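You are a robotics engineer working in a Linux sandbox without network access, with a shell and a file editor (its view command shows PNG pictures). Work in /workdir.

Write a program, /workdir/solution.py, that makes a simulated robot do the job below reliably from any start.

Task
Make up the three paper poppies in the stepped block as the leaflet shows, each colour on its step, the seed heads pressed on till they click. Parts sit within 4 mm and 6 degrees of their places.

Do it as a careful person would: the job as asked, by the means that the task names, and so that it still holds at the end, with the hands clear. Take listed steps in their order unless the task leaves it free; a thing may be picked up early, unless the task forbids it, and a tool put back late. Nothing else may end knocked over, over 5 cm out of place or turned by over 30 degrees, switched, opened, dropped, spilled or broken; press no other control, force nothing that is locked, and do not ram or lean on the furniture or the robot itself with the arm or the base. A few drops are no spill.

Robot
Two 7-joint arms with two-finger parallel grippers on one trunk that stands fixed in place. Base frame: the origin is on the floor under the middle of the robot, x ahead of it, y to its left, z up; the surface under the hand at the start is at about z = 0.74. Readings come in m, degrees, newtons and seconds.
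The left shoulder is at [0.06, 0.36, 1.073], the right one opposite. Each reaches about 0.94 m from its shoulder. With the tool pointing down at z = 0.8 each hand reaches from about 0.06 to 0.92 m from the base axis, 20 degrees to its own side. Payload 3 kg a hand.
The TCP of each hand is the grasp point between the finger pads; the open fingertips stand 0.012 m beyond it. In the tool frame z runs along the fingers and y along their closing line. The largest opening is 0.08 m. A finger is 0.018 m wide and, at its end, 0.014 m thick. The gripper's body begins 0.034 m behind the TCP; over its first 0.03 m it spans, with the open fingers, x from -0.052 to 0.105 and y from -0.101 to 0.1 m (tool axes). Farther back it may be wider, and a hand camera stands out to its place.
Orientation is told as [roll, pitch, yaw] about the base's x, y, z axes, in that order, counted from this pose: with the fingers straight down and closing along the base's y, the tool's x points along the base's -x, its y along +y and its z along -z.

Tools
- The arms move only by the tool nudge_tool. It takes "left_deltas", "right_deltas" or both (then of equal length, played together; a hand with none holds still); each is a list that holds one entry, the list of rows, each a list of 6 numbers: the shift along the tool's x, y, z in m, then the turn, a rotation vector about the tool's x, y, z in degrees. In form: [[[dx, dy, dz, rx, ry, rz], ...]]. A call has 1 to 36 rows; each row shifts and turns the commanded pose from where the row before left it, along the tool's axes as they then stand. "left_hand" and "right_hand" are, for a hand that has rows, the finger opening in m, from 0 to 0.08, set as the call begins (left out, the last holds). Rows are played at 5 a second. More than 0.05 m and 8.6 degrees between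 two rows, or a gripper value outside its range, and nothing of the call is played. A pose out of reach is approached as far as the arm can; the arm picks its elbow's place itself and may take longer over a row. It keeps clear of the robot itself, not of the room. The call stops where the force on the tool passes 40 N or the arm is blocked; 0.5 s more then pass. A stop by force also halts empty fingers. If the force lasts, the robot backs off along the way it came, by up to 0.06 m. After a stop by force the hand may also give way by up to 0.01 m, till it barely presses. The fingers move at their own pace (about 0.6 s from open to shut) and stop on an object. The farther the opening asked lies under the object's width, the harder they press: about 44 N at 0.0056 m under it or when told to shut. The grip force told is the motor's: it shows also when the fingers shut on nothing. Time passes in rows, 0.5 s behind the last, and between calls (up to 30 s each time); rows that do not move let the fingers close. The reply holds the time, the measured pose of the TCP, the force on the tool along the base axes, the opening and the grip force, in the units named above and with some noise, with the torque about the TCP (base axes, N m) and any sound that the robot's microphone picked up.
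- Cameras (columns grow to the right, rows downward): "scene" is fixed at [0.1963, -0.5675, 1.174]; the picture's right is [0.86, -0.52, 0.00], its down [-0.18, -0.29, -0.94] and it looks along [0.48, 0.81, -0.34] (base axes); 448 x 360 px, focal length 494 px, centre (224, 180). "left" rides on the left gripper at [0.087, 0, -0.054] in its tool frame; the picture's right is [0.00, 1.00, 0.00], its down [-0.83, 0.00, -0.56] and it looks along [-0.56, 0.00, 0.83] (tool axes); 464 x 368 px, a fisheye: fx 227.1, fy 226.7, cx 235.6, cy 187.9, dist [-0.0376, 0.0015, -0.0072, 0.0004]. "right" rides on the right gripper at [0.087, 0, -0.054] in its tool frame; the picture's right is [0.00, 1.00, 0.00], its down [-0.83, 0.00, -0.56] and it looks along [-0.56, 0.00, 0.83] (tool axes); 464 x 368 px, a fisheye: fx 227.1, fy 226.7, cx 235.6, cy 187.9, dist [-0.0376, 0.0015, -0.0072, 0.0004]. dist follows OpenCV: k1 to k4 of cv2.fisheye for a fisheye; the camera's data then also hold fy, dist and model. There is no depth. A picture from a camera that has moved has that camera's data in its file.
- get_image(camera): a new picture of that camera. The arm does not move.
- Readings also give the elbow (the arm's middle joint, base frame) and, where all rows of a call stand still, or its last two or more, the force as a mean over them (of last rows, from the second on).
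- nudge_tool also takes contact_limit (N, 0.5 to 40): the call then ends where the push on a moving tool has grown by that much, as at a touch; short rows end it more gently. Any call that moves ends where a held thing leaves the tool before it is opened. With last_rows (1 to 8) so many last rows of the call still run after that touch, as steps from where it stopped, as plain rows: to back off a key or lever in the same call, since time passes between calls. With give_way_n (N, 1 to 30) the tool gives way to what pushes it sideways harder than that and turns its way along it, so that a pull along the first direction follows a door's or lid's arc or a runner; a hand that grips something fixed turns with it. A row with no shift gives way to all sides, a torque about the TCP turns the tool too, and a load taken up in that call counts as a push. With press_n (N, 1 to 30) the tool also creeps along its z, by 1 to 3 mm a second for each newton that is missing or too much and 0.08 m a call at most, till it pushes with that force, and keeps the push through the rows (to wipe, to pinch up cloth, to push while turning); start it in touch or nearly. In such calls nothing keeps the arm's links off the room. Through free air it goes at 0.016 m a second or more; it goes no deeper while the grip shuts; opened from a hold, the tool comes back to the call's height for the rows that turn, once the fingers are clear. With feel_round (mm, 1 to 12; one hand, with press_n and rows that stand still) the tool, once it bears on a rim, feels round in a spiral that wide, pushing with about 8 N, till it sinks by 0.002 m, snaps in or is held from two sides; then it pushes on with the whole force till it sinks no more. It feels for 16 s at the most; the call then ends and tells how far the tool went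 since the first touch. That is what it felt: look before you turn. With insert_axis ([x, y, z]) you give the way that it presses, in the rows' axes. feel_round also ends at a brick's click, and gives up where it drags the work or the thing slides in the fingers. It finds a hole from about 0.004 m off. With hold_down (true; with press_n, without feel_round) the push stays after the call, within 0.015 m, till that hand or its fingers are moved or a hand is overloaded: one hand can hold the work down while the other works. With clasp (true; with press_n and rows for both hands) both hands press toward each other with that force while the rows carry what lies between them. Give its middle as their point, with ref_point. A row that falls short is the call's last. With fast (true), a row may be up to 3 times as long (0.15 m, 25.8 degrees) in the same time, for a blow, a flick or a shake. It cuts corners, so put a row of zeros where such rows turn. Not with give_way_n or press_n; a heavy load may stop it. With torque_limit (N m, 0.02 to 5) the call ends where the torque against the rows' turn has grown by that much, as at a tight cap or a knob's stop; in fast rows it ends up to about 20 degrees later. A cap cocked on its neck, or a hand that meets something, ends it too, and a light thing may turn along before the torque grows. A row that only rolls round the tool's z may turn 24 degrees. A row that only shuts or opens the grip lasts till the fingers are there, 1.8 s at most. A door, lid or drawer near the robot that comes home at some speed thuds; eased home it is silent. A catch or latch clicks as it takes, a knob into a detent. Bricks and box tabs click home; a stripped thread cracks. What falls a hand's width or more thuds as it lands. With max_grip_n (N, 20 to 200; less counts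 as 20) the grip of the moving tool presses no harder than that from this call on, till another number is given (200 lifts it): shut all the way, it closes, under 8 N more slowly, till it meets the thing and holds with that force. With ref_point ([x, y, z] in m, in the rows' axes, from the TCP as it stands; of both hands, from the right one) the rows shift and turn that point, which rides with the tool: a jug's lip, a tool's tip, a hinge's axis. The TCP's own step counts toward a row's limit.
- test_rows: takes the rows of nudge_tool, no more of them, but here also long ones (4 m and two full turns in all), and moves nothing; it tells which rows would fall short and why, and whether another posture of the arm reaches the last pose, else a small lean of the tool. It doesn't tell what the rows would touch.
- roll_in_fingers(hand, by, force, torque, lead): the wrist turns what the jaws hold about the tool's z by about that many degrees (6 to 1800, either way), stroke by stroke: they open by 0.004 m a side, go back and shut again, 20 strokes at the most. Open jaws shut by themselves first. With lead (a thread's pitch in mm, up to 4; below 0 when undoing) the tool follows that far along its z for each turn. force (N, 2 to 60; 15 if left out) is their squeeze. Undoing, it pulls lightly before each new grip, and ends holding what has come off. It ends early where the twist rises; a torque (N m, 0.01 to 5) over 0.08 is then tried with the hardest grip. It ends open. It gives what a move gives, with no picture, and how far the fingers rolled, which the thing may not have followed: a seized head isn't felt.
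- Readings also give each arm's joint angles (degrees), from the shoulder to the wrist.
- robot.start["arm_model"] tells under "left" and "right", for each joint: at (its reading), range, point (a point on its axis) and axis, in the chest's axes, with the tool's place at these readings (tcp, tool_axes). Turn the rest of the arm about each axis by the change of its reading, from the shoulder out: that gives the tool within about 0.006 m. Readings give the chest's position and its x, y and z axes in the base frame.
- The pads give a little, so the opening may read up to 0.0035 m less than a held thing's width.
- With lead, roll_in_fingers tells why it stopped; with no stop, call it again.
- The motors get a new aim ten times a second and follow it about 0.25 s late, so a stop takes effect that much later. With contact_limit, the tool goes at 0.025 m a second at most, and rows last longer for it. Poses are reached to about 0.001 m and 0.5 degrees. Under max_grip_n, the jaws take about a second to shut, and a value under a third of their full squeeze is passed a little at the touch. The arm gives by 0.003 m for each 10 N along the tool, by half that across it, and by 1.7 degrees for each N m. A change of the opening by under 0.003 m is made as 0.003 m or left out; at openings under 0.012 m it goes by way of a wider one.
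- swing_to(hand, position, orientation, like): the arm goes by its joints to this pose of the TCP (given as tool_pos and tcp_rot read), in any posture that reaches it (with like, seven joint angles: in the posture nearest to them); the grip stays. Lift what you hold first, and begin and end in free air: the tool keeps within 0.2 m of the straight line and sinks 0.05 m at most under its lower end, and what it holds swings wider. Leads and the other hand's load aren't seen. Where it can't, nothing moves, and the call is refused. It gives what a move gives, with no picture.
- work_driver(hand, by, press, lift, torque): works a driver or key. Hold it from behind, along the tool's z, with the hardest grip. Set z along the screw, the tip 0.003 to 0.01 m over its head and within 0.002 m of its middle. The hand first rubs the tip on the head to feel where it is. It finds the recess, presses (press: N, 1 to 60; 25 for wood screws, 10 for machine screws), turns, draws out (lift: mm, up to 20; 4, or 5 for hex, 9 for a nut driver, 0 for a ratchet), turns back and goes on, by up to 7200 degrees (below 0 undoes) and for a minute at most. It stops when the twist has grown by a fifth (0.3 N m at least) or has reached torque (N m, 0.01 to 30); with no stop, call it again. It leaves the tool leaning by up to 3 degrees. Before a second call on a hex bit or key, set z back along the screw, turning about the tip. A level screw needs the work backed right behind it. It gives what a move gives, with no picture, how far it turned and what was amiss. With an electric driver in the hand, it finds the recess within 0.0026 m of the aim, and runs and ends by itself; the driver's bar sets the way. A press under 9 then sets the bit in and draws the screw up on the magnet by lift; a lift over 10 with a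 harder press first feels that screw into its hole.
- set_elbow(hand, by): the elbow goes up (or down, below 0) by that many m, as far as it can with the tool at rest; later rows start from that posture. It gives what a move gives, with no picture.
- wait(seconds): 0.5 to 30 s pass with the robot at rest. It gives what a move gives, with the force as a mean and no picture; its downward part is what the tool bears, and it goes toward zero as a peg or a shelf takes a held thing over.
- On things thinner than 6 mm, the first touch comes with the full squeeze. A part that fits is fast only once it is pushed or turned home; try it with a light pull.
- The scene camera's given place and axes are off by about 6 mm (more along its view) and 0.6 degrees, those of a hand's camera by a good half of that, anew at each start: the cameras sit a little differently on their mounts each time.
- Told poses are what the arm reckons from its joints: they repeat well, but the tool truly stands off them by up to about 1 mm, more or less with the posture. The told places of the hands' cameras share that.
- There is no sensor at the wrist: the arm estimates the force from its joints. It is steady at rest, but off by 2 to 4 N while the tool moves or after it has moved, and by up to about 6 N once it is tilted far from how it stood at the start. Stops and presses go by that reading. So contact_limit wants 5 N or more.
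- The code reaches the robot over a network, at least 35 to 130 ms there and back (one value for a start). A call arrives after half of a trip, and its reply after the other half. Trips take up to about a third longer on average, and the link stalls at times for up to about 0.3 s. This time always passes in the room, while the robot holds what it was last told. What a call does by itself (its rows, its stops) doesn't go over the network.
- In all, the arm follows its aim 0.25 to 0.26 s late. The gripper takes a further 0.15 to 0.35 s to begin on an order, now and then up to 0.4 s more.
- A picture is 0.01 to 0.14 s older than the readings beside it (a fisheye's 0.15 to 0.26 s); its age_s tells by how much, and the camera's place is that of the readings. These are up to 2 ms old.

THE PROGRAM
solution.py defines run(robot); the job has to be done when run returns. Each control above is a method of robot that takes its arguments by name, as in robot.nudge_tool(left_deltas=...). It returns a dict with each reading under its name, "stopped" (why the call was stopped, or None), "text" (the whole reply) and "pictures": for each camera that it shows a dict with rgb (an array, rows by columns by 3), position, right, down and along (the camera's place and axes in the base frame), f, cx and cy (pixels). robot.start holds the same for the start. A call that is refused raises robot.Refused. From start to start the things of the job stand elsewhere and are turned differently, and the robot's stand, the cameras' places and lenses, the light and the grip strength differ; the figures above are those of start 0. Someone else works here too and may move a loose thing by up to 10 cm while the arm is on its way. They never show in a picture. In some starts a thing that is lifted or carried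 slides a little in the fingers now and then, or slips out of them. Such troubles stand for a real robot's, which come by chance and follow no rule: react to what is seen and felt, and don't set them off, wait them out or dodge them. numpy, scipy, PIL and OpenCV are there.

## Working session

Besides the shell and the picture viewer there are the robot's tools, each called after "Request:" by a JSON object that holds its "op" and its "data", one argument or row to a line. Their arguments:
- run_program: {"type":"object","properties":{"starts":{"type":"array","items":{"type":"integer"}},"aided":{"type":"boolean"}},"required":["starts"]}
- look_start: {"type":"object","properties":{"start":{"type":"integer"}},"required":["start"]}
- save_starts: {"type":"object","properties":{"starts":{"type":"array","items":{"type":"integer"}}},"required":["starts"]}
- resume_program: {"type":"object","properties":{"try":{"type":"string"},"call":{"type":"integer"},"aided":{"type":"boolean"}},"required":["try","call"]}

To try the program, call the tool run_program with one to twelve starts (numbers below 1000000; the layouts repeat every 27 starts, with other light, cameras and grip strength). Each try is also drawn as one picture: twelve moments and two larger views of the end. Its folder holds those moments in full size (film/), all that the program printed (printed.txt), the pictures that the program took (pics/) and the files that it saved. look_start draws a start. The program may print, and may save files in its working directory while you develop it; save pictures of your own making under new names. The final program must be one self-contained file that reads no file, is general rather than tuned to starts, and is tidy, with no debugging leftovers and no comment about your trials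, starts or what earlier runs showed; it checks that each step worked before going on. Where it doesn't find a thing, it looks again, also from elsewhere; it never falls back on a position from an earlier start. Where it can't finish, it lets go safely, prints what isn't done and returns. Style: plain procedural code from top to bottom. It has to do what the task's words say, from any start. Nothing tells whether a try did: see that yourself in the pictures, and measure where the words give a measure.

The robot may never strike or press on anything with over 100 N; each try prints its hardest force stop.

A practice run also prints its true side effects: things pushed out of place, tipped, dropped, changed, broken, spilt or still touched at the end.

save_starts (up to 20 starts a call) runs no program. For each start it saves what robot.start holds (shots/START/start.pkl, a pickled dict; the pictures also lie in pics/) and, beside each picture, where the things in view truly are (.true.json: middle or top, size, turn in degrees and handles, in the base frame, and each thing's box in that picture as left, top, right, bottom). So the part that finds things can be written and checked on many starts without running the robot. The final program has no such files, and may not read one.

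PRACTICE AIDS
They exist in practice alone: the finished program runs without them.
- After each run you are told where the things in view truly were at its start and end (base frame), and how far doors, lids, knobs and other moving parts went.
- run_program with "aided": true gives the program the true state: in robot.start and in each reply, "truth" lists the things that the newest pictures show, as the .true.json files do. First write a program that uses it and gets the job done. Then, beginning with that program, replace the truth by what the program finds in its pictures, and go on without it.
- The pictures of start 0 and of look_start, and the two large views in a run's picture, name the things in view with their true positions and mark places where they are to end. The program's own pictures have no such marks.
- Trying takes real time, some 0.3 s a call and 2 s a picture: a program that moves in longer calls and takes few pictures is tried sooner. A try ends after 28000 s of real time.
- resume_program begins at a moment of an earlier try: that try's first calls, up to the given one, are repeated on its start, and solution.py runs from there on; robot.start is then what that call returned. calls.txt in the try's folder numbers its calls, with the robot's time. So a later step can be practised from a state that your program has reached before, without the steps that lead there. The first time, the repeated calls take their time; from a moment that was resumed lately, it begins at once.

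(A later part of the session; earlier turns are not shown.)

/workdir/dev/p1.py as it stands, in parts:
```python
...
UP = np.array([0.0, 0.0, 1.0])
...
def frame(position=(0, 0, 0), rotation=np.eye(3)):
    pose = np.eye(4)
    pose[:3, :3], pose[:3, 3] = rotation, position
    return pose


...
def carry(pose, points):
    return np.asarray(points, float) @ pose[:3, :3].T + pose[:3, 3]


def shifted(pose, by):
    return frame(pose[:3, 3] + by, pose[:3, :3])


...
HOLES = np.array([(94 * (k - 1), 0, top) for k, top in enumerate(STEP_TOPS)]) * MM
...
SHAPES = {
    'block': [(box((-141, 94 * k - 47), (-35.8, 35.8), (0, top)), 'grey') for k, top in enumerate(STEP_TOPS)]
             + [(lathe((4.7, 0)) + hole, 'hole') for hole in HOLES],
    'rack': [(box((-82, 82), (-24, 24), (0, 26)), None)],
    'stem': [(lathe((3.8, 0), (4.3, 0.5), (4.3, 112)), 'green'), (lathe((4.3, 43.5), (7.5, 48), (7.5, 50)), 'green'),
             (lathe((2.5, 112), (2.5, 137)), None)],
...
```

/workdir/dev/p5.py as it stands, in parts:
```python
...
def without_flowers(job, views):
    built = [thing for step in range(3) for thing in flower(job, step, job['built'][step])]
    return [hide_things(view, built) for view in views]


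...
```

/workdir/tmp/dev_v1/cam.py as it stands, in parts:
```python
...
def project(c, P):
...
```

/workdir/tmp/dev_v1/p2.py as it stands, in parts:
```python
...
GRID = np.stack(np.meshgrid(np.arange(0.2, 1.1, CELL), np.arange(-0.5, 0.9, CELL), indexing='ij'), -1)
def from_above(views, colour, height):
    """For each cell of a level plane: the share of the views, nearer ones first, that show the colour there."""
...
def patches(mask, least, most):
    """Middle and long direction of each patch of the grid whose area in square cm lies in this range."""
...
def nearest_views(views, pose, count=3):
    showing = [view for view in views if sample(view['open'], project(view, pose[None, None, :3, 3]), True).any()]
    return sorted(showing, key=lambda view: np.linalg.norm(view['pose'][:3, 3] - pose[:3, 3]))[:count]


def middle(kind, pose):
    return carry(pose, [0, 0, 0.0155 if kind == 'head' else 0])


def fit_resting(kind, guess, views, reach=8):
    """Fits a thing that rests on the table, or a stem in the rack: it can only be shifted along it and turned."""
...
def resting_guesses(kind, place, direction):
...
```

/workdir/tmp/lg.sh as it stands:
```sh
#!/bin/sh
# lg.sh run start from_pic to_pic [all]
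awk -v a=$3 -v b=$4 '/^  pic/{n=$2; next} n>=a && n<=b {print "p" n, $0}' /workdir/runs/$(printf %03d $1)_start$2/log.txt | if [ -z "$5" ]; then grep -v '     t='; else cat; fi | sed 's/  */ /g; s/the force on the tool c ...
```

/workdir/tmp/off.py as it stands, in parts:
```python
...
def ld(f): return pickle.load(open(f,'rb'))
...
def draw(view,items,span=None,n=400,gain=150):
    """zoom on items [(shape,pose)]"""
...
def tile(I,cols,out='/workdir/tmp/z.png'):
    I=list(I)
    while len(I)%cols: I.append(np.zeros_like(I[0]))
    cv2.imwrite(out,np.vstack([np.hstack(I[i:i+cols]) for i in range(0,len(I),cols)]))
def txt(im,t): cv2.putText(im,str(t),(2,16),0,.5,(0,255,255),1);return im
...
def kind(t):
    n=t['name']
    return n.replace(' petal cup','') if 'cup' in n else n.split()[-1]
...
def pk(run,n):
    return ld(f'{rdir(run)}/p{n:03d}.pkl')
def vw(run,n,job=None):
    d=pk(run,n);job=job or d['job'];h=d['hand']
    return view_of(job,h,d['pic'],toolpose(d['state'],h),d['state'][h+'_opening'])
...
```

```bash
cd /workdir && tmp/lg.sh 50 129 150 165 all | head -120
```

```text
p150 hold head m1.00 at [-0.5 -0.1 30.6] change [-0. -0.1 0.8] 0.4deg est-true [-1.7 1.6 0. ] tilt 0.4/1 yaw 149/-57.0
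p150 mouth m0.91 [655.5 311.5 894.7] off nominal [1.4 1.1 0.4]
p150 t=1004 l n=2 move [654.8 311.5 943.3] [-0.1, 0.2, -45.1] F [2.0, 0.3, 0.0] op 0.017 
p150 t=1005 l n=3 move [655.3 312.2 928.7] [-0.1, 0.2, -45.1] F [1.7, -0.6, 0.8] op 0.017 
p150 t=1007 l n=6 slip_on [655.6 311.6 920.5] [-0.1, 0.3, -45.1] F [1.8, -0.8, 1.2] op 0.017 
p150 t=1008 l n=2 feel_to [655.5 311.8 919.5] [-0.1, 0.3, -45.1] F [1.6, -1.0, 1.2] op 0.017 
p150 feel short [ 0.2 -0.2 -0.1]
p150 probe head True taps 1 off [0. 0.] err [-0.1 0.3 0.5] z -5.7
p150 t=1010 l n=7 set_fingers [655.5 311.8 919.6] [-0.1, 0.3, -45.1] F [1.8, -1.1, 1.3] op 0.0219 
p150 t=1012 l n=6 move [655.2 312. 964.7] [-0.1, 0.3, -45.1] F [0.5, -0.1, -2.6] op 0.0219 
p151 t=1013 l n=2 move [638.6 293.8 964.3] [-0.1, 0.2, -45.1] F [1.4, -0.6, -0.3] op 0.0219 
p152 seated m0.65 head est-true [ 0.1 0.1 -1.8] tilt 1.2/0 yaw 3/-57.0 miss 0.0
p152 t=1016 l n=7 set_fingers [638. 294. 964.3] [-0.1, 0.3, -45.1] F [1.2, -0.6, -0.3] op 0.0002 
p152 t=1016 l n=2 move [655. 312.2 949. ] [-0.1, 0.3, -45.1] F [0.1, 0.6, -0.8] op 0.0002 
p152 t=1018 l n=3 move [655.3 312.1 935.7] [-0.1, 0.3, -45.1] F [0.4, -0.7, -0.3] op 0.0002 
p152 t=1019 l n=4 push [655.4 311.7 934.3] [-0.1, 0.3, -45.1] F [0.4, -1.1, -0.3] op 0.0002 
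p152 t=1020 l n=4 push [655.6 311. 931.9] [-0.1, 0.3, -45.1] F [0.4, -0.1, -0.6] op 0.0002 
p152 t=1022 l n=4 push [655.5 311.8 930.6] [-0.1, 0.2, -45.1] F [0.5, -0.8, 1.3] op 0.0002 
p152 t=1023 l n=4 push [656.2 311. 930.2] [0.0, 0.1, -45.1] F [0.4, 0.0, 5.2] op 0.0002 
p152 t=1024 l n=4 push [656.6 311.5 930.1] [0.0, 0.1, -45.1] F [0.6, 0.1, 7.4] op 0.0002 
p152 t=1026 l n=4 push [656.7 312. 929.9] [0.1, -0.1, -45.1] F [0.5, 0.0, 11.4] op 0.0002 
p152 t=1027 l n=4 push [656.1 310.7 928.7] [0.1, -0.1, -45.1] F [0.9, -0.2, 13.4] op 0.0002 ['heard: snap']
p152 t=1029 l n=5 push [655.3 311.7 929.2] [0.0, 0.1, -45.1] F [1.0, -1.3, 5.5] op 0.0002 
p152 t=1030 l n=5 push [654.1 311.5 929.5] [-0.1, 0.3, -45.1] F [1.2, -1.4, -0.5] op 0.0002 
p152 t=1032 l n=5 move [655. 312.1 964.8] [-0.1, 0.3, -45.1] F [1.1, 0.3, -0.4] op 0.0301 
p152 pressed True ['heard: snap']
p152 TAKE head at [431.2 266.5 748.9] build=True [(3.9, 'r', -184, 0)]
p152 t=1034 l n=10 move [ 419.3 499.7 1049.6] [0.0, -0.2, 0.0] F [1.9, -1.6, -0.3] op 0.0301 
p152 t=1042 r n=24 move [ 425.2 267.3 1030.4] [0.0, 0.2, 175.8] F [-0.6, -0.9, -1.3] op 0.0435 
p152 t=1046 r n=9 move [426. 267.5 793.8] [-0.1, 0.2, 175.8] F [0.5, -1.7, -1.5] op 0.0435 
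p153 close head v1 m0.94 moved [ 0.3 -1. 0. ] est-true [ 1.1 -0.3 -0.1] tilt 90.0/90 yaw 176/-95.0
p153 t=1047 r n=2 move [426.6 266.3 788.4] [0.1, -0.2, 176.3] F [0.4, -1.6, -0.3] op 0.0435 
p153 t=1049 r n=10 feel_to [426.9 265.6 754.2] [0.1, -0.2, 175.7] F [1.5, 0.3, -1.0] op 0.0435 
p153 feel short [-0.2 -0.3 0.2]
p154 close head v2 m0.88 moved [ 0.2 0.2 -0. ] est-true [ 1.3 -0.2 -0.1] tilt 90.0/90 yaw 176/-95.0
p154 t=1050 r n=2 move [426.9 265.7 754.4] [0.1, -0.2, 175.7] F [1.5, 0.2, -1.1] op 0.0435 
p154 t=1054 r n=7 set_fingers [427.1 266.5 753.6] [-0.1, 0.2, 175.8] F [0.8, -0.7, -0.8] op 0.0162 
p154 t=1055 r n=5 move [426.8 266.9 793.4] [-0.1, 0.2, 175.8] F [0.6, -0.4, -2.1] op 0.0162 
p154 OVER
p154 t=1060 r n=24 move [ 449.7 -0.1 1029.4] [-0.3, -45.2, 90.3] F [1.2, 1.0, -0.5] op 0.0162 
p154 t=1061 r n=2 move [ 449.8 0.1 1000.4] [-0.3, -45.2, 90.4] F [0.1, -0.5, -0.2] op 0.0162 
p155 hold head m0.59 at [4.6 0. 4.5] change [-0. 0. -0.2] 0.5deg est-true [-0.3 0. -1.1] tilt 45.1/44 yaw 90/120.0
p155 t=1066 l n=18 move [ 429.4 53. 1047.3] [0.5, -45.4, -90.1] F [1.8, 0.6, 0.1] op 0.0342 
p156 t=1067 l n=2 move [ 469.9 53.8 1047.7] [0.1, -44.9, -89.8] F [0.8, 1.2, -0.5] op 0.0342 
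p157 t=1068 l n=5 move [ 449.8 37.4 1028.5] [0.2, -45.0, -89.8] F [2.9, 0.4, 0.1] op 0.0342 
p157 t=1070 l n=6 feel_to [ 450. 24.4 1016.2] [0.2, -45.0, -89.8] F [1.4, 1.9, -0.4] op 0.0342 
p157 feel short [ 0.2 -0.3 0.5]
p157 t=1072 l n=7 set_fingers [ 450. 24.6 1015.4] [0.2, -44.9, -89.7] F [2.4, 0.8, 0.0] op 0.017 
p157 t=1075 r n=7 set_fingers [449.8 0. 999.6] [-0.2, -44.8, 90.3] F [0.1, -0.8, -0.8] op 0.0342 
p157 t=1076 l n=5 move [ 449.9 82. 1072.2] [0.2, -45.0, -89.8] F [1.5, -0.7, -1.0] op 0.017 
p157 t=1081 r n=19 move [ 419.6 -499.8 1051.3] [0.0, 0.0, 0.1] F [0.1, 0.0, -1.2] op 0.0342 
p157 PUT head 0 call 482
p157 t=1084 l n=14 move [ 637.5 386.2 1028.8] [-0.1, 0.1, -45.1] F [0.3, -0.6, -0.9] op 0.017 
p157 t=1086 l n=4 move [637.5 385.9 961.5] [-0.2, 0.1, -45.1] F [1.2, -0.6, -0.1] op 0.017 
p158 t=1088 l n=3 move [672.3 422.4 962.3] [0.0, 0.0, -45.1] F [0.9, -0.1, -0.9] op 0.017 
p159 hold head m1.00 at [-0.2 -0.1 30.7] change [-0. -0.1 0.4] 0.2deg est-true [-1.7 2.2 0.1] tilt 0.3/0 yaw 134/157.0
p159 mouth m0.87 [655.1 405.2 906.5] off nominal [0.8 0.7 0.2]
p159 t=1089 l n=2 move [654.9 404.8 955.3] [0.0, 0.0, -45.1] F [2.9, 0.1, 0.4] op 0.017 
p159 t=1090 l n=3 move [655.3 405.1 939.7] [0.1, 0.4, -44.8] F [1.8, -1.2, 0.1] op 0.017 
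p159 t=1092 l n=6 slip_on [655.6 405. 934.1] [0.1, 0.4, -44.8] F [1.7, -0.9, 0.0] op 0.017 
p159 t=1093 l n=2 feel_to [655.6 404.9 930.9] [0.1, 0.4, -44.8] F [1.5, -1.3, 0.5] op 0.017 
p159 feel short [ 0.4 -0.3 0.4]
p159 probe head True taps 1 off [0. 0.] err [ 0.2 -0.1 -0.5] z -6.3
p159 t=1095 l n=7 set_fingers [655.6 404.9 930.8] [0.1, 0.4, -44.8] F [1.5, -1.1, 0.4] op 0.0219 
p159 t=1097 l n=6 move [655.5 404.5 976.4] [0.1, 0.4, -44.8] F [0.5, -0.3, -0.7] op 0.0219 
p160 t=1098 l n=2 move [637.8 387.2 976.5] [0.1, 0.4, -44.8] F [0.8, -0.7, -0.8] op 0.0219 
p161 seated m0.71 head est-true [-1.2 1.4 0.5] tilt 0.4/0 yaw 1/158.0 miss 0.0
p161 t=1101 l n=7 set_fingers [637.9 387.4 976.5] [0.1, 0.4, -44.8] F [0.9, -0.7, -0.8] op 0.0 
p161 t=1102 l n=2 move [655.4 405.1 961.5] [0.0, 0.4, -44.8] F [1.2, -1.1, -1.3] op 0.0 
p161 t=1103 l n=3 move [655.1 405.5 947.7] [0.1, 0.4, -44.8] F [0.6, -1.8, -0.7] op 0.0 
p161 t=1104 l n=4 push [655.2 405.1 945.5] [0.1, 0.4, -44.8] F [0.6, -1.5, -0.4] op 0.0 
p161 t=1106 l n=4 push [655.4 405.2 943.3] [0.1, 0.4, -44.8] F [0.6, -1.3, 0.2] op 0.0 
p161 t=1107 l n=4 push [655.4 405.1 942.2] [0.1, 0.4, -44.8] F [0.6, -1.4, 2.3] op 0.0 
p161 t=1108 l n=4 push [655.3 404.6 941.9] [0.2, 0.3, -44.8] F [0.2, -0.8, 5.9] op 0.0 
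p161 t=1110 l n=4 push [655.6 405.6 941.7] [0.3, 0.2, -44.8] F [0.3, -0.9, 9.7] op 0.0 
p161 t=1111 l n=4 push [656.2 405. 941.9] [0.3, 0.1, -44.8] F [0.1, -0.5, 11.5] op 0.0 
p161 t=1112 l n=4 push [655.5 405.2 940.8] [0.4, 0.1, -44.8] F [0.1, -0.8, 14.0] op 0.0 ['heard: snap']
p161 t=1114 l n=5 push [654.8 404.5 941.1] [0.2, 0.2, -44.8] F [0.7, -0.3, 8.3] op 0.0 
p161 t=1116 l n=5 push [654.6 405.1 941.4] [0.1, 0.4, -44.8] F [0.2, 0.1, -0.1] op 0.0 
p161 t=1117 l n=5 move [654.3 405.6 976.7] [0.1, 0.4, -44.8] F [2.4, 0.7, -1.3] op 0.0299 
p161 pressed True ['heard: snap']
p161 t=1119 l n=9 move [ 419.4 500.2 1049.9] [-0.2, 0.0, 0.0] F [1.3, 0.1, 0.5] op 0.0299 
```

```bash
cd /workdir/tmp && cat trace.py; python3 trace.py 50 129 collar 140 | tail -30;  python3 trace.py 50 129 head 140 | tail -30; python3 trace.py 50 129 'large orange' 150 | tail; python3 trace.py 50 129 'small orange' 150 | tail;  python3 trace.py 50 129 'stem' 150 | tail
```

```text
"""trace.py run start kind: changes of true state over pictures"""
from off import *
import sys
r=(int(sys.argv[1]),int(sys.argv[2]));K=sys.argv[3];first=int(sys.argv[4]) if len(sys.argv)>4 else 1
last=None
for n in range(first,len(glob.glob(rdir(r)+'/p*.pkl'))+1):
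    d=pk(r,n);s=[(tuple(int(round(c*1000)) for c in t['centre']),int(t['yaw']),t['tilt']) for t in d['truth'] if kind(t).startswith(K)]
    if s!=last: print(n,d['why'][-4:-2],s)
    last=s
140 ['put_on', 'sight'] [((656, 217, 807), 111, 0), ((656, 310, 819), 37, 0), ((655, 405, 831), 125, 0)]
160 ['g', 'check_seated'] [((656, 217, 807), 111, 0), ((656, 310, 819), 37, 0), ((656, 404, 831), 135, 0)]
140 ['put_on', 'sight'] [((632, 203, 924), -52, 0), ((392, 28, 749), 121, 90), ((415, 267, 749), -95, 90)]
141 ['put_on', 'sight'] [((676, 227, 925), -52, 0), ((392, 28, 749), 121, 90), ((415, 267, 749), -95, 90)]
142 ['g', 'check_seated'] [((656, 217, 891), -52, 0), ((392, 28, 749), 121, 90), ((415, 267, 749), -95, 90)]
144 ['g', 'take_up'] [((656, 217, 890), -52, 0), ((392, 28, 749), 121, 90), ((415, 267, 749), -95, 90)]
146 ['g', 'hand_over'] [((656, 217, 890), -52, 0), ((450, 11, 1005), -105, 45), ((415, 267, 749), -95, 90)]
147 ['g', 'hand_over'] [((656, 217, 890), -52, 0), ((451, 11, 1005), -105, 45), ((415, 267, 749), -95, 90)]
149 ['put_on', 'sight'] [((656, 217, 890), -52, 0), ((638, 292, 935), -57, 1), ((415, 267, 749), -95, 90)]
150 ['put_on', 'sight'] [((656, 217, 890), -52, 0), ((673, 327, 935), -57, 1), ((415, 267, 749), -95, 90)]
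151 ['g', 'check_seated'] [((656, 216, 890), -52, 0), ((656, 310, 903), -57, 0), ((415, 267, 749), -95, 90)]
153 ['g', 'take_up'] [((656, 216, 890), -52, 0), ((656, 311, 902), -57, 0), ((415, 267, 749), -95, 90)]
155 ['g', 'hand_over'] [((656, 216, 890), -52, 0), ((656, 311, 902), -57, 0), ((450, 11, 1006), 120, 44)]
158 ['put_on', 'sight'] [((656, 216, 890), -52, 0), ((656, 311, 902), -57, 0), ((639, 384, 946), 157, 0)]
159 ['put_on', 'sight'] [((656, 216, 890), -52, 0), ((656, 311, 902), -57, 0), ((674, 420, 947), 157, 0)]
160 ['g', 'check_seated'] [((656, 216, 890), -52, 0), ((656, 310, 902), -57, 0), ((656, 404, 915), 158, 0)]
150 ['put_on', 'sight'] [((656, 405, 896), -91, 0)]
160 ['g', 'check_seated'] [((655, 405, 896), -91, 0)]
150 ['put_on', 'sight'] [((656, 405, 903), 36, 0)]
160 ['g', 'check_seated'] [((655, 405, 903), 36, 0)]
150 ['put_on', 'sight'] [((656, 216, 814), -58, 0), ((656, 310, 826), -58, 0), ((656, 405, 838), -52, 0)]
160 ['g', 'check_seated'] [((656, 216, 814), -58, 0), ((656, 310, 826), -58, 0), ((656, 405, 838), -55, 0)]
```

```bash
cd /workdir/tmp && cat > t122.py <<'EOF'
from off import *
run=(50,122)
d=pk(run,67);job=d['job']
ns=list(range(35,68))
V=[vw(run,n,job) for n in ns]
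for n in ns:
    t=[t for t in pk(run,n)['truth'] if kind(t)=='head' and t['centre'][0]>0.8]
    print(n,pk(run,n)['hand'],np.round(np.array(pk(run,n)['state'][pk(run,n)['hand']+'_tool_pos']),2),t[:1] and (t[0]['centre'],t[0]['tilt'],t[0]['yaw']))
c=np.array([0.844,-0.022,0.756])
I=[]
for n,v in zip(ns,V):
    uv=project(v,c[None])[0]
    if 10<uv[0]<454 and 10<uv[1]<358:
        dist=np.linalg.norm(v['pose'][:3,3]-c)
        if dist<0.5:
            im=draw(v,[(SHAPES['head'],frame(c-UP*.0155))],span=227*0.1/dist,n=200)
            I.append(txt(im,f'{n} {dist:.2f}'))
tile(I,6)
EOF
python3 t122.py
```

```text
35 left [0.42 0.3  1.05] ([0.844, -0.022, 0.756], 170, -2.0)
36 left [0.42 0.55 1.05] ([0.844, -0.022, 0.756], 170, -2.0)
37 left [0.74 0.55 1.05] ([0.844, -0.022, 0.756], 170, -2.0)
38 left [0.79 0.42 1.05] ([0.844, -0.022, 0.756], 170, -2.0)
39 left [0.78 0.14 1.05] ([0.844, -0.022, 0.756], 170, -2.0)
40 left [0.7  0.2  1.05] ([0.844, -0.022, 0.756], 170, -2.0)
41 left [0.42 0.08 1.05] ([0.844, -0.022, 0.756], 170, -2.0)
42 right [ 0.42 -0.15  1.05] ([0.844, -0.022, 0.756], 170, -2.0)
43 right [0.6  0.   1.05] ([0.844, -0.022, 0.756], 170, -2.0)
44 right [ 0.78 -0.12  1.05] ([0.844, -0.022, 0.756], 170, -2.0)
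45 right [ 0.74 -0.15  1.05] ([0.844, -0.022, 0.756], 170, -2.0)
46 left [0.36 0.25 1.05] ([0.844, -0.022, 0.756], 170, -2.0)
47 left [0.36 0.5  1.05] ([0.844, -0.022, 0.756], 170, -2.0)
48 left [0.68 0.5  1.05] ([0.844, -0.022, 0.756], 170, -2.0)
49 left [0.73 0.37 1.05] ([0.844, -0.022, 0.756], 170, -2.0)
50 left [0.72 0.09 1.05] ([0.844, -0.022, 0.756], 170, -2.0)
51 left [0.64 0.15 1.05] ([0.844, -0.022, 0.756], 170, -2.0)
52 left [0.36 0.03 1.05] ([0.844, -0.022, 0.756], 170, -2.0)
53 right [ 0.36 -0.2   1.05] ([0.844, -0.022, 0.756], 170, -2.0)
54 right [ 0.54 -0.05  1.05] ([0.844, -0.022, 0.756], 170, -2.0)
55 right [ 0.72 -0.17  1.05] ([0.844, -0.022, 0.756], 170, -2.0)
56 right [ 0.68 -0.2   1.05] ([0.844, -0.022, 0.756], 170, -2.0)
57 left [0.39 0.35 1.05] ([0.844, -0.022, 0.756], 170, -2.0)
58 left [0.39 0.6  1.05] ([0.844, -0.022, 0.756], 170, -2.0)
59 left [0.71 0.6  1.05] ([0.844, -0.022, 0.756], 170, -2.0)
60 left [0.76 0.47 1.05] ([0.844, -0.022, 0.756], 170, -2.0)
61 left [0.75 0.19 1.05] ([0.844, -0.022, 0.756], 170, -2.0)
62 left [0.67 0.25 1.05] ([0.844, -0.022, 0.756], 170, -2.0)
63 left [0.39 0.13 1.05] ([0.844, -0.022, 0.756], 170, -2.0)
64 right [ 0.39 -0.1   1.05] ([0.844, -0.022, 0.756], 170, -2.0)
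65 right [0.57 0.05 1.05] ([0.844, -0.022, 0.756], 170, -2.0)
66 right [ 0.75 -0.07  1.05] ([0.844, -0.022, 0.756], 170, -2.0)
67 right [ 0.71 -0.1   1.05] ([0.844, -0.022, 0.756], 170, -2.0)
```

View /workdir/tmp/z.png

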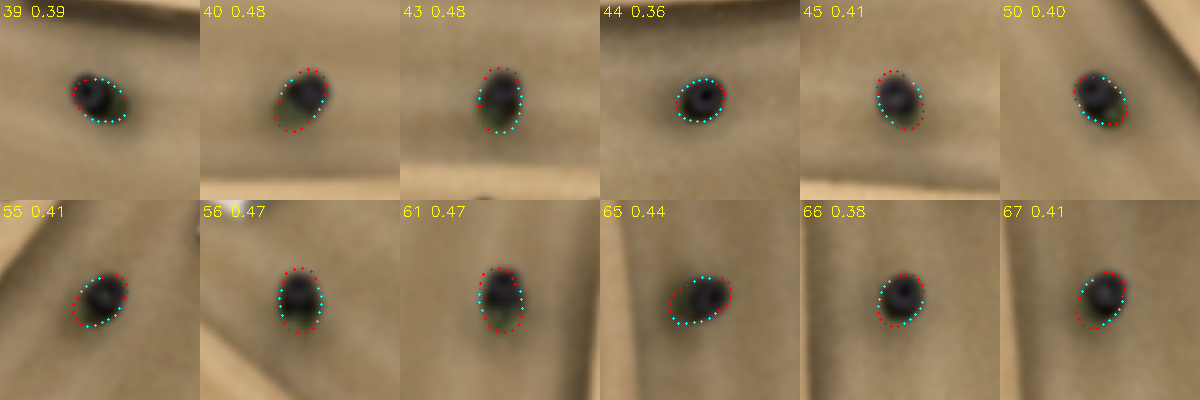

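```bash
cd /workdir/tmp && cat hd.py; cat sub.py; cat > t122b.py <<'EOF'
from off import *
run=(50,122)
d=pk(run,67);job=d['job']
for ns in (range(35,46),range(35,57),range(35,68)):
    V=without_flowers(job,[vw(run,n,job) for n in ns])
    for colour,h in (('pale',.012),('dark',.012),('dark',.02),('dark',.025)):
        share=from_above(V,colour,h); shown=(share>.5)&(GRID[...,0]>.3)
        out=[]
        for p,dr in patches(shown,.5,9):
            gs=resting_guesses('head',p,dr); near=nearest_views(V,shifted(gs[0],UP*h))
            b=max((fit_resting('head',g,near,6) for g in gs),key=lambda t:t[1]); b=fit_resting('head',b[0],near,6)
            out.append((np.round(middle('head',b[0])[:2],3).tolist(),round(b[0][2,2]),round(b[1],2)))
        print(len(V),colour,h,sorted(out,key=lambda o:-o[2]))
EOF
python3 t122b.py
```

```text
"""hd.py: head detections in all first surveys"""
from off import *
import sys
from multiprocessing import Pool
cv2.setNumThreads(1)
def one(dd):
    run=(int(dd.split('/')[-1][:3]),int(dd.split('start')[1]))
    try: job=pk(run,12)['job']
    except Exception: return ''
    V=[vw(run,m,job) for m in range(1,12)]
    TR={(t['name'],tuple(np.round(t['centre'],2))):t for m in range(1,12) for t in pk(run,m)['truth']}.values()
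    job={**job,'loose':[],'held':None,'built':[[],[],[]]}
    seen=[];D=detect
    def spy(kind,views,known=()):
        r=D(kind,views,known)
        if kind=='head': seen.extend(r)
        return r
    globals()['detect']=spy
    import off;off.detect=spy
    parts=off.find_loose(job,V);off.detect=D;globals()['detect']=D
    o=[]
    for p,q in seen:
        c=middle('head',p);t=min(TR,key=lambda t:np.linalg.norm(c[:2]-t['centre'][:2]));e=np.linalg.norm(c[:2]-t['centre'][:2])*1000
        st='' if abs(p[2,2])<.9 else 'U' if p[2,2]>0 else 'D'
        good=kind(t)=='head' and e<8
        if not any(np.allclose(p,x["pose"]) for x in parts): continue
        if good: o.append(f'{q:.2f}{st}'+('' if st or abs((heading(p[:3,2])-t['yaw']+180)%360-180)<15 else '(yaw!)'))
        elif q>.3: o.append(f'[{q:.2f}{st} {kind(t)} {e:.0f}mm {c[0]:.2f},{c[1]:.2f}]')
    return f'{run} n={len(parts)} '+' '.join(o)
dirs=[d for r in sys.argv[1:] for d in sorted(glob.glob(f'/workdir/runs/{int(r):03d}_start*'))]
with Pool(4) as P:
    for l in P.imap(one,dirs): print(l,flush=True)
import glob
def sub(a,b,n=1):
    hit=0
    for p in sorted(glob.glob('/workdir/dev/p[1-5].py')):
        s=open(p).read()
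        if a in s: hit+=s.count(a); open(p,'w').write(s.replace(a,b))
    assert hit==n,(a,hit)
11 pale 0.012 [([0.555, 0.148], 0, np.float64(0.84)), ([0.374, -0.064], 0, np.float64(0.64)), ([0.546, 0.083], 1, np.float64(0.62)), ([0.546, 0.083], 1, np.float64(0.62)), ([0.46, 0.334], 1, np.float64(0.51)), ([0.684, 0.521], 1, np.float64(0.44)), ([0.694, 0.461], 1, np.float64(0.42)), ([0.497, 0.38], 1, np.float64(0.4)), ([0.682, 0.516], 1, np.float64(0.33)), ([0.464, 0.342], 0, np.float64(0.3)), ([0.494, 0.364], 1, np.float64(0.28)), ([0.604, 0.087], 0, np.float64(0.28)), ([0.603, 0.086], 0, np.float64(0.28)), ([0.698, 0.466], 0, np.float64(0.24)), ([0.561, 0.088], 0, np.float64(0.23)), ([0.695, 0.474], 0, np.float64(0.21)), ([0.956, 0.758], 0, np.float64(0.17))]
11 dark 0.012 [([0.844, -0.021], -1, np.float64(0.88)), ([0.555, 0.148], 0, np.float64(0.83)), ([0.374, -0.064], 0, np.float64(0.63)), ([0.591, -0.427], -1, np.float64(0.45)), ([0.7, -0.427], -1, np.float64(0.44)), ([1.046, -0.342], 0, np.float64(0.4)), ([0.568, -0.456], 0, np.float64(0.37)), ([0.649, -0.501], 0, np.float64(0.37)), ([0.792, -0.343], 0, np.float64(0.37)), ([0.631, -0.22], 0, np.float64(0.35)), ([0.958, 0.34], -1, np.float64(0.33)), ([0.565, -0.505], 0, np.float64(0.3)), ([1.042, -0.458], 0, np.float64(0.3)), ([1.057, 0.42], -1, np.float64(0.29)), ([0.964, -0.361], 0, np.float64(0.27)), ([0.891, -0.273], 0, np.float64(0.26)), ([0.98, -0.365], 0, np.float64(0.26)), ([0.64, -0.217], -1, np.float64(0.24)), ([0.967, -0.404], 0, np.float64(0.24)), ([0.99, -0.398], -1, np.float64(0.23)), ([1.071, 0.569], 0, np.float64(0.23)), ([0.958, 0.48], -1, np.float64(0.22)), ([0.919, -0.39], -1, np.float64(0.21)), ([0.772, -0.244], 0, np.float64(0.2)), ([1.026, -0.487], 0, np.float64(0.2)), ([1.053, 0.28], 0, np.float64(0.2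)), ([0.763, -0.321], 0, np.float64(0.19)), ([1.077, 0.826], 0, np.float64(0.18)), ([0.644, -0.328], 0, np.float64(0.17)), ([0.765, -0.325], 0, np.float64(0.17)), ([0.966, 0.441], -1, np.float64(0.17)), ([0.68, 0.324], 0, np.float64(0.16)), ([0.732, -0.331], 0, np.float64(0.16)), ([0.55, -0.228], 0, np.float64(0.15)), ([0.683, 0.782], 0, np.float64(0.15)), ([1.042, -0.308], 0, np.float64(0.14)), ([0.617, -0.225], 0, np.float64(0.13)), ([0.967, -0.323], 0, np.float64(0.13)), ([0.73, 0.64], 0, np.float64(0.1)), ([1.095, 0.767], -1, np.float64(0.1)), ([0.536, -0.337], 0, np.float64(0.09)), ([1.072, -0.103], 0, np.float64(0.09))]
11 dark 0.02 [([0.844, -0.021], -1, np.float64(0.88)), ([0.555, 0.148], 0, np.float64(0.84)), ([0.374, -0.064], 0, np.float64(0.64)), ([0.7, -0.427], -1, np.float64(0.46)), ([0.591, -0.427], -1, np.float64(0.45)), ([1.037, -0.337], -1, np.float64(0.4)), ([0.631, -0.22], 0, np.float64(0.32)), ([0.649, -0.488], -1, np.float64(0.3)), ([0.917, -0.39], 0, np.float64(0.3)), ([0.747, -0.304], -1, np.float64(0.29)), ([1.006, -0.403], 0, np.float64(0.29)), ([0.785, -0.335], 0, np.float64(0.28)), ([0.959, -0.359], 0, np.float64(0.28)), ([1.019, -0.3], -1, np.float64(0.27)), ([0.886, -0.282], 0, np.float64(0.25)), ([0.961, 0.349], 0, np.float64(0.25)), ([0.958, 0.48], -1, np.float64(0.24)), ([0.642, -0.328], 0, np.float64(0.23)), ([0.73, -0.328], 0, np.float64(0.23)), ([0.974, -0.399], 0, np.float64(0.22)), ([1.071, 0.825], 0, np.float64(0.22)), ([1.057, 0.565], 0, np.float64(0.21)), ([0.772, -0.244], 0, np.float64(0.2)), ([1.045, -0.488], 0, np.float64(0.19)), ([1.061, 0.576], 0, np.float64(0.19)), ([1.026, -0.439], -1, np.float64(0.17)), ([0.57, -0.332], 0, np.float64(0.16)), ([0.68, 0.323], 0, np.float64(0.15)), ([0.965, -0.322], 0, np.float64(0.14)), ([0.688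, 0.774], 0, np.float64(0.13)), ([0.99, 0.621], 0, np.float64(0.1)), ([0.485, 0.844], 1, np.float64(0.08))]
11 dark 0.025 [([0.844, -0.021], -1, np.float64(0.88)), ([0.374, -0.064], 0, np.float64(0.64)), ([0.374, -0.064], 0, np.float64(0.63)), ([0.7, -0.427], -1, np.float64(0.47)), ([0.699, -0.426], -1, np.float64(0.44)), ([0.925, -0.371], -1, np.float64(0.4)), ([0.591, -0.426], -1, np.float64(0.38)), ([1.034, -0.332], 0, np.float64(0.36)), ([0.631, -0.22], 0, np.float64(0.32)), ([0.921, -0.361], 0, np.float64(0.32)), ([0.955, -0.34], -1, np.float64(0.3)), ([0.962, -0.369], 0, np.float64(0.29)), ([0.79, -0.298], 0, np.float64(0.26)), ([1.084, 0.621], 0, np.float64(0.25)), ([0.787, -0.33], 0, np.float64(0.24)), ([0.73, -0.328], 0, np.float64(0.23)), ([1.015, -0.402], 0, np.float64(0.23)), ([0.958, 0.479], -1, np.float64(0.22)), ([1.053, 0.561], 0, np.float64(0.22)), ([0.89, -0.265], 0, np.float64(0.21)), ([0.967, -0.393], 0, np.float64(0.19)), ([0.767, -0.234], -1, np.float64(0.18)), ([0.953, 0.445], 0, np.float64(0.18)), ([1.058, 0.82], -1, np.float64(0.18)), ([0.965, -0.318], -1, np.float64(0.17)), ([1.023, -0.437], -1, np.float64(0.17)), ([1.031, -0.472], 0, np.float64(0.16)), ([1.055, 0.574], 0, np.float64(0.16)), ([0.689, 0.771], 0, np.float64(0.14)), ([0.572, -0.328], 0, np.float64(0.13)), ([0.485, 0.833], 1, np.float64(0.03)), ([0.992, 0.603], -1, np.float64(0.02))]
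22 pale 0.012 [([0.556, 0.149], 0, np.float64(0.75)), ([0.374, -0.065], 0, np.float64(0.67)), ([0.459, 0.335], 1, np.float64(0.65)), ([0.496, 0.38], 1, np.float64(0.52)), ([0.496, 0.38], 1, np.float64(0.5)), ([0.609, 0.091], 1, np.float64(0.5)), ([0.546, 0.083], 1, np.float64(0.48)), ([0.549, 0.088], 1, np.float64(0.48)), ([0.694, 0.462], 1, np.float64(0.46)), ([0.694, 0.462], 1, np.float64(0.44)), ([0.685, 0.52], 1, np.float64(0.43)), ([0.685, 0.52], 1, np.float64(0.41)), ([0.464, 0.342], 0, np.float64(0.37)), ([0.566, 0.096], 1, np.float64(0.28))]
22 dark 0.012 [([0.844, -0.021], -1, np.float64(0.97)), ([0.556, 0.149], 0, np.float64(0.75)), ([0.374, -0.065], 0, np.float64(0.67)), ([1.059, 0.422], -1, np.float64(0.5)), ([0.7, -0.427], -1, np.float64(0.46)), ([0.59, -0.428], -1, np.float64(0.45)), ([0.572, -0.448], 0, np.float64(0.37)), ([0.648, -0.495], 0, np.float64(0.35)), ([0.923, -0.469], 0, np.float64(0.33)), ([0.637, -0.213], 0, np.float64(0.32)), ([0.643, -0.327], -1, np.float64(0.32)), ([0.572, -0.496], 0, np.float64(0.3)), ([0.679, 0.793], 0, np.float64(0.29)), ([0.544, -0.225], -1, np.float64(0.28)), ([1.036, -0.338], -1, np.float64(0.28)), ([0.551, -0.224], 0, np.float64(0.27)), ([0.951, -0.463], 0, np.float64(0.27)), ([0.536, -0.335], 0, np.float64(0.25)), ([0.541, -0.243], 0, np.float64(0.24)), ([0.633, -0.239], 0, np.float64(0.23)), ([1.071, 0.825], 0, np.float64(0.23)), ([1.047, -0.435], -1, np.float64(0.21)), ([0.984, -0.396], 0, np.float64(0.2)), ([0.581, -0.408], 0, np.float64(0.19)), ([0.715, 0.638], -1, np.float64(0.19)), ([1.071, -0.239], 0, np.float64(0.16)), ([0.882, -0.274], 0, np.float64(0.14)), ([1.1, 0.747], 0, np.float64(0.11)), ([1.087, -0.445], 0, np.float64(0.1)), ([1.094, -0.352], 0, np.float64(0.02))]
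22 dark 0.02 [([0.844, -0.022], -1, np.float64(0.88)), ([0.556, 0.149], 0, np.float64(0.75)), ([0.374, -0.065], 0, np.float64(0.74)), ([0.7, -0.427], -1, np.float64(0.47)), ([0.59, -0.428], -1, np.float64(0.45)), ([0.632, -0.221], 0, np.float64(0.42)), ([1.068, 0.419], 0, np.float64(0.41)), ([0.648, -0.494], 0, np.float64(0.35)), ([0.959, -0.383], -1, np.float64(0.35)), ([1.061, 0.567], 0, np.float64(0.31)), ([0.924, -0.372], -1, np.float64(0.29)), ([0.929, -0.329], -1, np.float64(0.27)), ([0.938, -0.455], 0, np.float64(0.26)), ([0.969, -0.389], 0, np.float64(0.26)), ([1.062, 0.56], -1, np.float64(0.26)), ([0.54, -0.243], 0, np.float64(0.25)), ([1.034, -0.343], 0, np.float64(0.25)), ([0.54, -0.223], 0, np.float64(0.24)), ([0.978, -0.322], 0, np.float64(0.23)), ([1.073, 0.82], 0, np.float64(0.22)), ([0.992, -0.339], 0, np.float64(0.2)), ([1.083, 0.101], 0, np.float64(0.17)), ([1.088, 0.733], -1, np.float64(0.16)), ([0.948, -0.347], 0, np.float64(0.15)), ([0.99, -0.354], 0, np.float64(0.15)), ([0.887, -0.267], 0, np.float64(0.14)), ([1.038, -0.433], 0, np.float64(0.14)), ([0.673, 0.779], 0, np.float64(0.12)), ([0.58, -0.394], -1, np.float64(0.06)), ([1.081, -0.35], 0, np.float64(0.04)), ([0.599, -0.393], -1, np.float64(0.02))]
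22 dark 0.025 [([0.844, -0.022], -1, np.float64(0.88)), ([0.374, -0.065], 0, np.float64(0.67)), ([0.7, -0.427], -1, np.float64(0.48)), ([0.59, -0.428], -1, np.float64(0.45)), ([1.068, 0.419], 0, np.float64(0.41)), ([0.955, -0.34], -1, np.float64(0.3)), ([0.963, -0.369], -1, np.float64(0.29)), ([0.666, 0.756], 0, np.float64(0.28)), ([0.925, -0.372], -1, np.float64(0.28)), ([1.061, 0.559], -1, np.float64(0.27)), ([0.922, -0.347], -1, np.float64(0.26)), ([1.061, 0.562], -1, np.float64(0.26)), ([0.976, -0.373], 0, np.float64(0.25)), ([0.98, -0.348], 0, np.float64(0.25)), ([1.046, -0.341], 0, np.float64(0.24)), ([0.964, -0.317], -1, np.float64(0.22)), ([1.057, 0.82], -1, np.float64(0.22)), ([1.082, 0.099], 0, np.float64(0.2)), ([0.981, -0.339], 0, np.float64(0.19)), ([1.067, 0.073], -1, np.float64(0.18)), ([0.731, -0.33], 0, np.float64(0.16)), ([1.007, -0.326], -1, np.float64(0.15)), ([1.03, -0.428], -1, np.float64(0.15)), ([0.889, -0.264], -1, np.float64(0.12)), ([0.599, -0.392], -1, np.float64(0.08)), ([1.077, -0.352], 0, np.float64(0.08)), ([1.092, 0.727], 0, np.float64(0.08)), ([0.579, -0.397], 0, np.float64(0.06))]
33 pale 0.012 [([0.556, 0.149], 0, np.float64(0.75)), ([0.375, -0.065], 0, np.float64(0.72)), ([0.46, 0.339], 1, np.float64(0.64)), ([0.496, 0.38], 1, np.float64(0.62)), ([0.686, 0.52], 1, np.float64(0.54)), ([0.686, 0.52], 1, np.float64(0.52)), ([0.547, 0.083], 1, np.float64(0.5)), ([0.699, 0.46], 1, np.float64(0.46)), ([0.607, 0.086], 1, np.float64(0.44)), ([0.7, 0.459], 1, np.float64(0.44)), ([0.465, 0.342], 0, np.float64(0.37)), ([0.503, 0.375], 0, np.float64(0.26))]
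33 dark 0.012 [([0.844, -0.022], -1, np.float64(0.89)), ([0.556, 0.149], 0, np.float64(0.75)), ([0.375, -0.065], 0, np.float64(0.72)), ([0.7, -0.427], -1, np.float64(0.46)), ([0.59, -0.428], -1, np.float64(0.45)), ([0.54, -0.225], 0, np.float64(0.38)), ([0.572, -0.448], 0, np.float64(0.37)), ([0.648, -0.495], 0, np.float64(0.35)), ([0.64, -0.218], -1, np.float64(0.34)), ([1.086, 0.455], 0, np.float64(0.32)), ([0.572, -0.496], 0, np.float64(0.3)), ([1.082, 0.62], 0, np.float64(0.3)), ([1.037, -0.338], -1, np.float64(0.28)), ([1.073, -0.136], 0, np.float64(0.27)), ([1.087, 0.592], 0, np.float64(0.27)), ([0.882, -0.26], -1, np.float64(0.26)), ([0.536, -0.335], 0, np.float64(0.25)), ([0.953, 0.774], 0, np.float64(0.24)), ([0.993, 0.772], 0, np.float64(0.24)), ([1.074, 0.637], -1, np.float64(0.23)), ([1.071, 0.825], 0, np.float64(0.23)), ([0.865, 0.713], 0, np.float64(0.21)), ([1.047, -0.435], -1, np.float64(0.21)), ([0.679, 0.789], 0, np.float64(0.2)), ([0.984, -0.396], 0, np.float64(0.2)), ([0.581, -0.408], 0, np.float64(0.19)), ([1.076, -0.24], 0, np.float64(0.19)), ([1.08, 0.655], 0, np.float64(0.19)), ([1.095, 0.433], -1, np.float64(0.19)), ([1.07, -0.447], 0, np.float64(0.17)), ([0.732, 0.753], -1, np.float64(0.16)), ([0.782, 0.758], 0, np.float64(0.15)), ([1.1, 0.747], 0, np.float64(0.11)), ([1.075, -0.207], 0, np.float64(0.1))]
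33 dark 0.02 [([0.844, -0.022], -1, np.float64(0.89)), ([0.556, 0.149], 0, np.float64(0.75)), ([0.375, -0.065], 0, np.float64(0.72)), ([0.7, -0.427], -1, np.float64(0.48)), ([0.591, -0.427], -1, np.float64(0.42)), ([1.078, 0.465], 0, np.float64(0.3)), ([1.083, 0.622], 0, np.float64(0.3)), ([0.651, -0.487], -1, np.float64(0.29)), ([0.959, -0.383], -1, np.float64(0.29)), ([0.929, -0.329], -1, np.float64(0.26)), ([0.94, -0.454], 0, np.float64(0.25)), ([0.978, -0.322], 0, np.float64(0.25)), ([1.031, -0.345], 0, np.float64(0.25)), ([0.953, 0.774], 0, np.float64(0.24)), ([1.074, -0.096], 0, np.float64(0.24)), ([0.651, -0.215], -1, np.float64(0.23)), ([1.064, 0.591], -1, np.float64(0.23)), ([1.073, 0.82], 0, np.float64(0.22)), ([0.773, 0.757], 0, np.float64(0.21)), ([0.882, -0.26], -1, np.float64(0.21)), ([1.081, 0.66], 0, np.float64(0.21)), ([1.068, -0.163], 0, np.float64(0.21)), ([1.084, 0.637], 0, np.float64(0.2)), ([0.54, -0.222], 0, np.float64(0.17)), ([0.834, 0.728], -1, np.float64(0.17)), ([1.069, -0.072], 0, np.float64(0.17)), ([0.727, 0.754], 0, np.float64(0.16)), ([1.089, 0.736], -1, np.float64(0.16)), ([0.99, -0.354], 0, np.float64(0.15)), ([1.008, -0.321], 0, np.float64(0.15)), ([1.038, -0.433], 0, np.float64(0.14)), ([0.581, -0.396], -1, np.float64(0.08)), ([0.599, -0.393], -1, np.float64(0.02))]
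33 dark 0.025 [([0.844, -0.022], -1, np.float64(0.89)), ([0.7, -0.427], -1, np.float64(0.48)), ([0.59, -0.428], -1, np.float64(0.45)), ([0.924, -0.372], -1, np.float64(0.31)), ([0.955, -0.34], -1, np.float64(0.27)), ([0.922, -0.347], -1, np.float64(0.26)), ([0.978, -0.322], 0, np.float64(0.26)), ([0.98, -0.348], 0, np.float64(0.25)), ([0.977, 0.773], 0, np.float64(0.25)), ([0.954, 0.774], 0, np.float64(0.24)), ([1.031, -0.345], 0, np.float64(0.23)), ([1.057, 0.82], -1, np.float64(0.22)), ([0.739, -0.227], 0, np.float64(0.21)), ([0.932, 0.766], 0, np.float64(0.21)), ([1.077, 0.602], 0, np.float64(0.21)), ([0.821, 0.728], -1, np.float64(0.2)), ([1.084, 0.656], 0, np.float64(0.2)), ([1.084, 0.655], 0, np.float64(0.19)), ([1.072, -0.112], 0, np.float64(0.19)), ([0.726, 0.753], 0, np.float64(0.17)), ([1.087, 0.733], -1, np.float64(0.16)), ([1.019, -0.3], -1, np.float64(0.15)), ([1.03, -0.428], -1, np.float64(0.15)), ([0.773, 0.757], 0, np.float64(0.14)), ([1.07, 0.462], 0, np.float64(0.14)), ([1.078, -0.349], 0, np.float64(0.1)), ([1.093, 0.703], -1, np.float64(0.09)), ([0.599, -0.392], -1, np.float64(0.08)), ([0.579, -0.397], 0, np.float64(0.06)), ([1.071, 0.075], 0, np.float64(0.06))]
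```

```bash
cd /workdir/tmp && cat jolt.py; ls ../runs | cut -c1-3 | uniq -c | tail -14 | tr '\n' ' '; cat > late.py <<'EOF'
"""late.py RUNS: yaw changes of parts after their last check"""
from off import *
import sys
from multiprocessing import Pool
def one(dd):
    N=len(glob.glob(dd+'/p*.pkl'));out=[];last={};cnt=0
    for n in range(1,N+1):
        d=ld(f'{dd}/p{n:03d}.pkl');job=d['job']
        if 'block' not in job or not d['truth']: continue
        for step in range(3):
            for k in job['built'][step]:
                if k in('stem','head'): continue
                c=carry(job['block'],HOLES[step])
                ts=[t for t in d['truth'] if kind(t)==k and np.linalg.norm(c[:2]-t['centre'][:2])<.01]
                if not ts: continue
                y=ts[0]['yaw'];key=(step,k)
                if key in last:
                    ch=(y-last[key]+180)%360-180
                    if abs(ch)>=2 and 'set_straight' not in d['why']:
                        out.append(f"p{n} {k}@{step} {ch:+.0f} ({d['why'][-3]} built {[len(b) for b in job['built']]})")
                last[key]=y
    return dd.split('/')[-1]+' '+'; '.join(out)
dirs=[d for r in sys.argv[1:] for d in sorted(glob.glob(f'/workdir/runs/{int(r):03d}_start*'))]
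with Pool(4) as P:
    for l in P.imap(one,dirs): print(l,flush=True)
EOF
python3 late.py 41 43 44 50
```

```text
"""jolt.py RUN..: turns of seated collars/stems and final errors"""
from off import *
import sys
for run in sys.argv[1:]:
  for dd in sorted(glob.glob(f'/workdir/runs/{int(run):03d}_start*'),key=lambda d:int(d.split('start')[1])):
    last={};out=[];fin={};B=None
    for n,f in enumerate(sorted(glob.glob(dd+'/p*.pkl')),1):
        d=ld(f);job=d['job']
        if 'block' not in job or not d['truth']: continue
        for t in d['truth']:
            if kind(t)=='block': B=t
        for t in d['truth']:
            k=kind(t).split()[0]
            for s in range(3):
                H=carry(job['block'],HOLES[s])
                if np.linalg.norm(t['centre'][:2]-H[:2])<.006 and any(b.startswith(k) for b in job['built'][s]):
                    fin[k,s]=t
                    if (k,s) in last and k in('collar','stem'):
                        dy=(t['yaw']-last[k,s]+180)%360-180
                        if abs(dy)>=(2 if k=='collar' else 12): out.append(f"p{n} {k}{s} {dy:+.0f} ({d['why'][-3]} {len(job['built'][s])})")
                    last[k,s]=t['yaw']
    e=[round((fin['collar',s]['yaw']-B['yaw']-LEAF_YAWS[s]+90)%180-90) for s in range(3) if ('collar',s) in fin]
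    print(dd.split('/')[-1],'leaf err',e,'; '.join(out))
      1 037       1 038       1 039       1 040      12 041       6 042       6 043      12 044      12 045       1 046       1 047       1 048       3 049      12 050 041_start30 p94 large pink@2 -2 (check_seated built [3, 3, 3])
041_start39 p98 large orange@0 -2 (check_seated built [3, 4, 4])
041_start41 p73 large pink@2 +5 (check_seated built [3, 3, 3])
041_start49 
041_start73 p85 large pink@2 +2 (check_seated built [3, 3, 3])
041_start75 
041_start77 
041_start78 p89 large orange@0 +11 (check_seated built [3, 4, 4])
041_start79 
041_start80 
041_start85 p81 large pink@2 +4 (check_seated built [3, 3, 3]); p86 large yellow@1 +2 (check_seated built [3, 3, 4])
041_start86 p95 large orange@0 +28 (check_seated built [3, 4, 4])
043_start17 p120 collar@0 -4 (check_seated built [2, 3, 3]); p128 large pink@2 +8 (check_seated built [3, 3, 3]); p136 collar@1 +2 (check_seated built [3, 3, 4]); p136 large yellow@1 +12 (check_seated built [3, 3, 4]); p146 collar@0 +3 (check_seated built [3, 4, 4]); p146 large orange@0 +29 (check_seated built [3, 4, 4]); p159 collar@2 +2 (take_up built [4, 4, 5])
043_start49 p77 collar@2 +2 (check_seated built [2, 2, 2]); p86 collar@1 -3 (check_seated built [2, 2, 3]); p95 collar@0 +3 (check_seated built [2, 3, 3]); p103 large pink@2 +16 (check_seated built [3, 3, 3])
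043_start58 p83 collar@1 +3 (check_seated built [2, 2, 3])
043_start7 p95 collar@1 -3 (check_seated built [2, 2, 3])
043_start79 
043_start81 
044_start44 
044_start82 
044_start83 p91 collar@2 -2 (check_seated built [3, 3, 3]); p91 large pink@2 -4 (check_seated built [3, 3, 3])
044_start87 
044_start89 
044_start90 p138 collar@0 +2 (check_seated built [4, 5, 5])
044_start91 
044_start92 
044_start96 
044_start97 
044_start98 
044_start99 
050_start103 
050_start112 
050_start113 
050_start115 
050_start121 p113 large pink@2 +2 (check_seated built [3, 3, 3])
050_start122 
050_start123 
050_start126 
050_start127 
050_start128 
050_start129 p160 collar@0 +10 (check_seated built [4, 5, 5])
050_start131 
```

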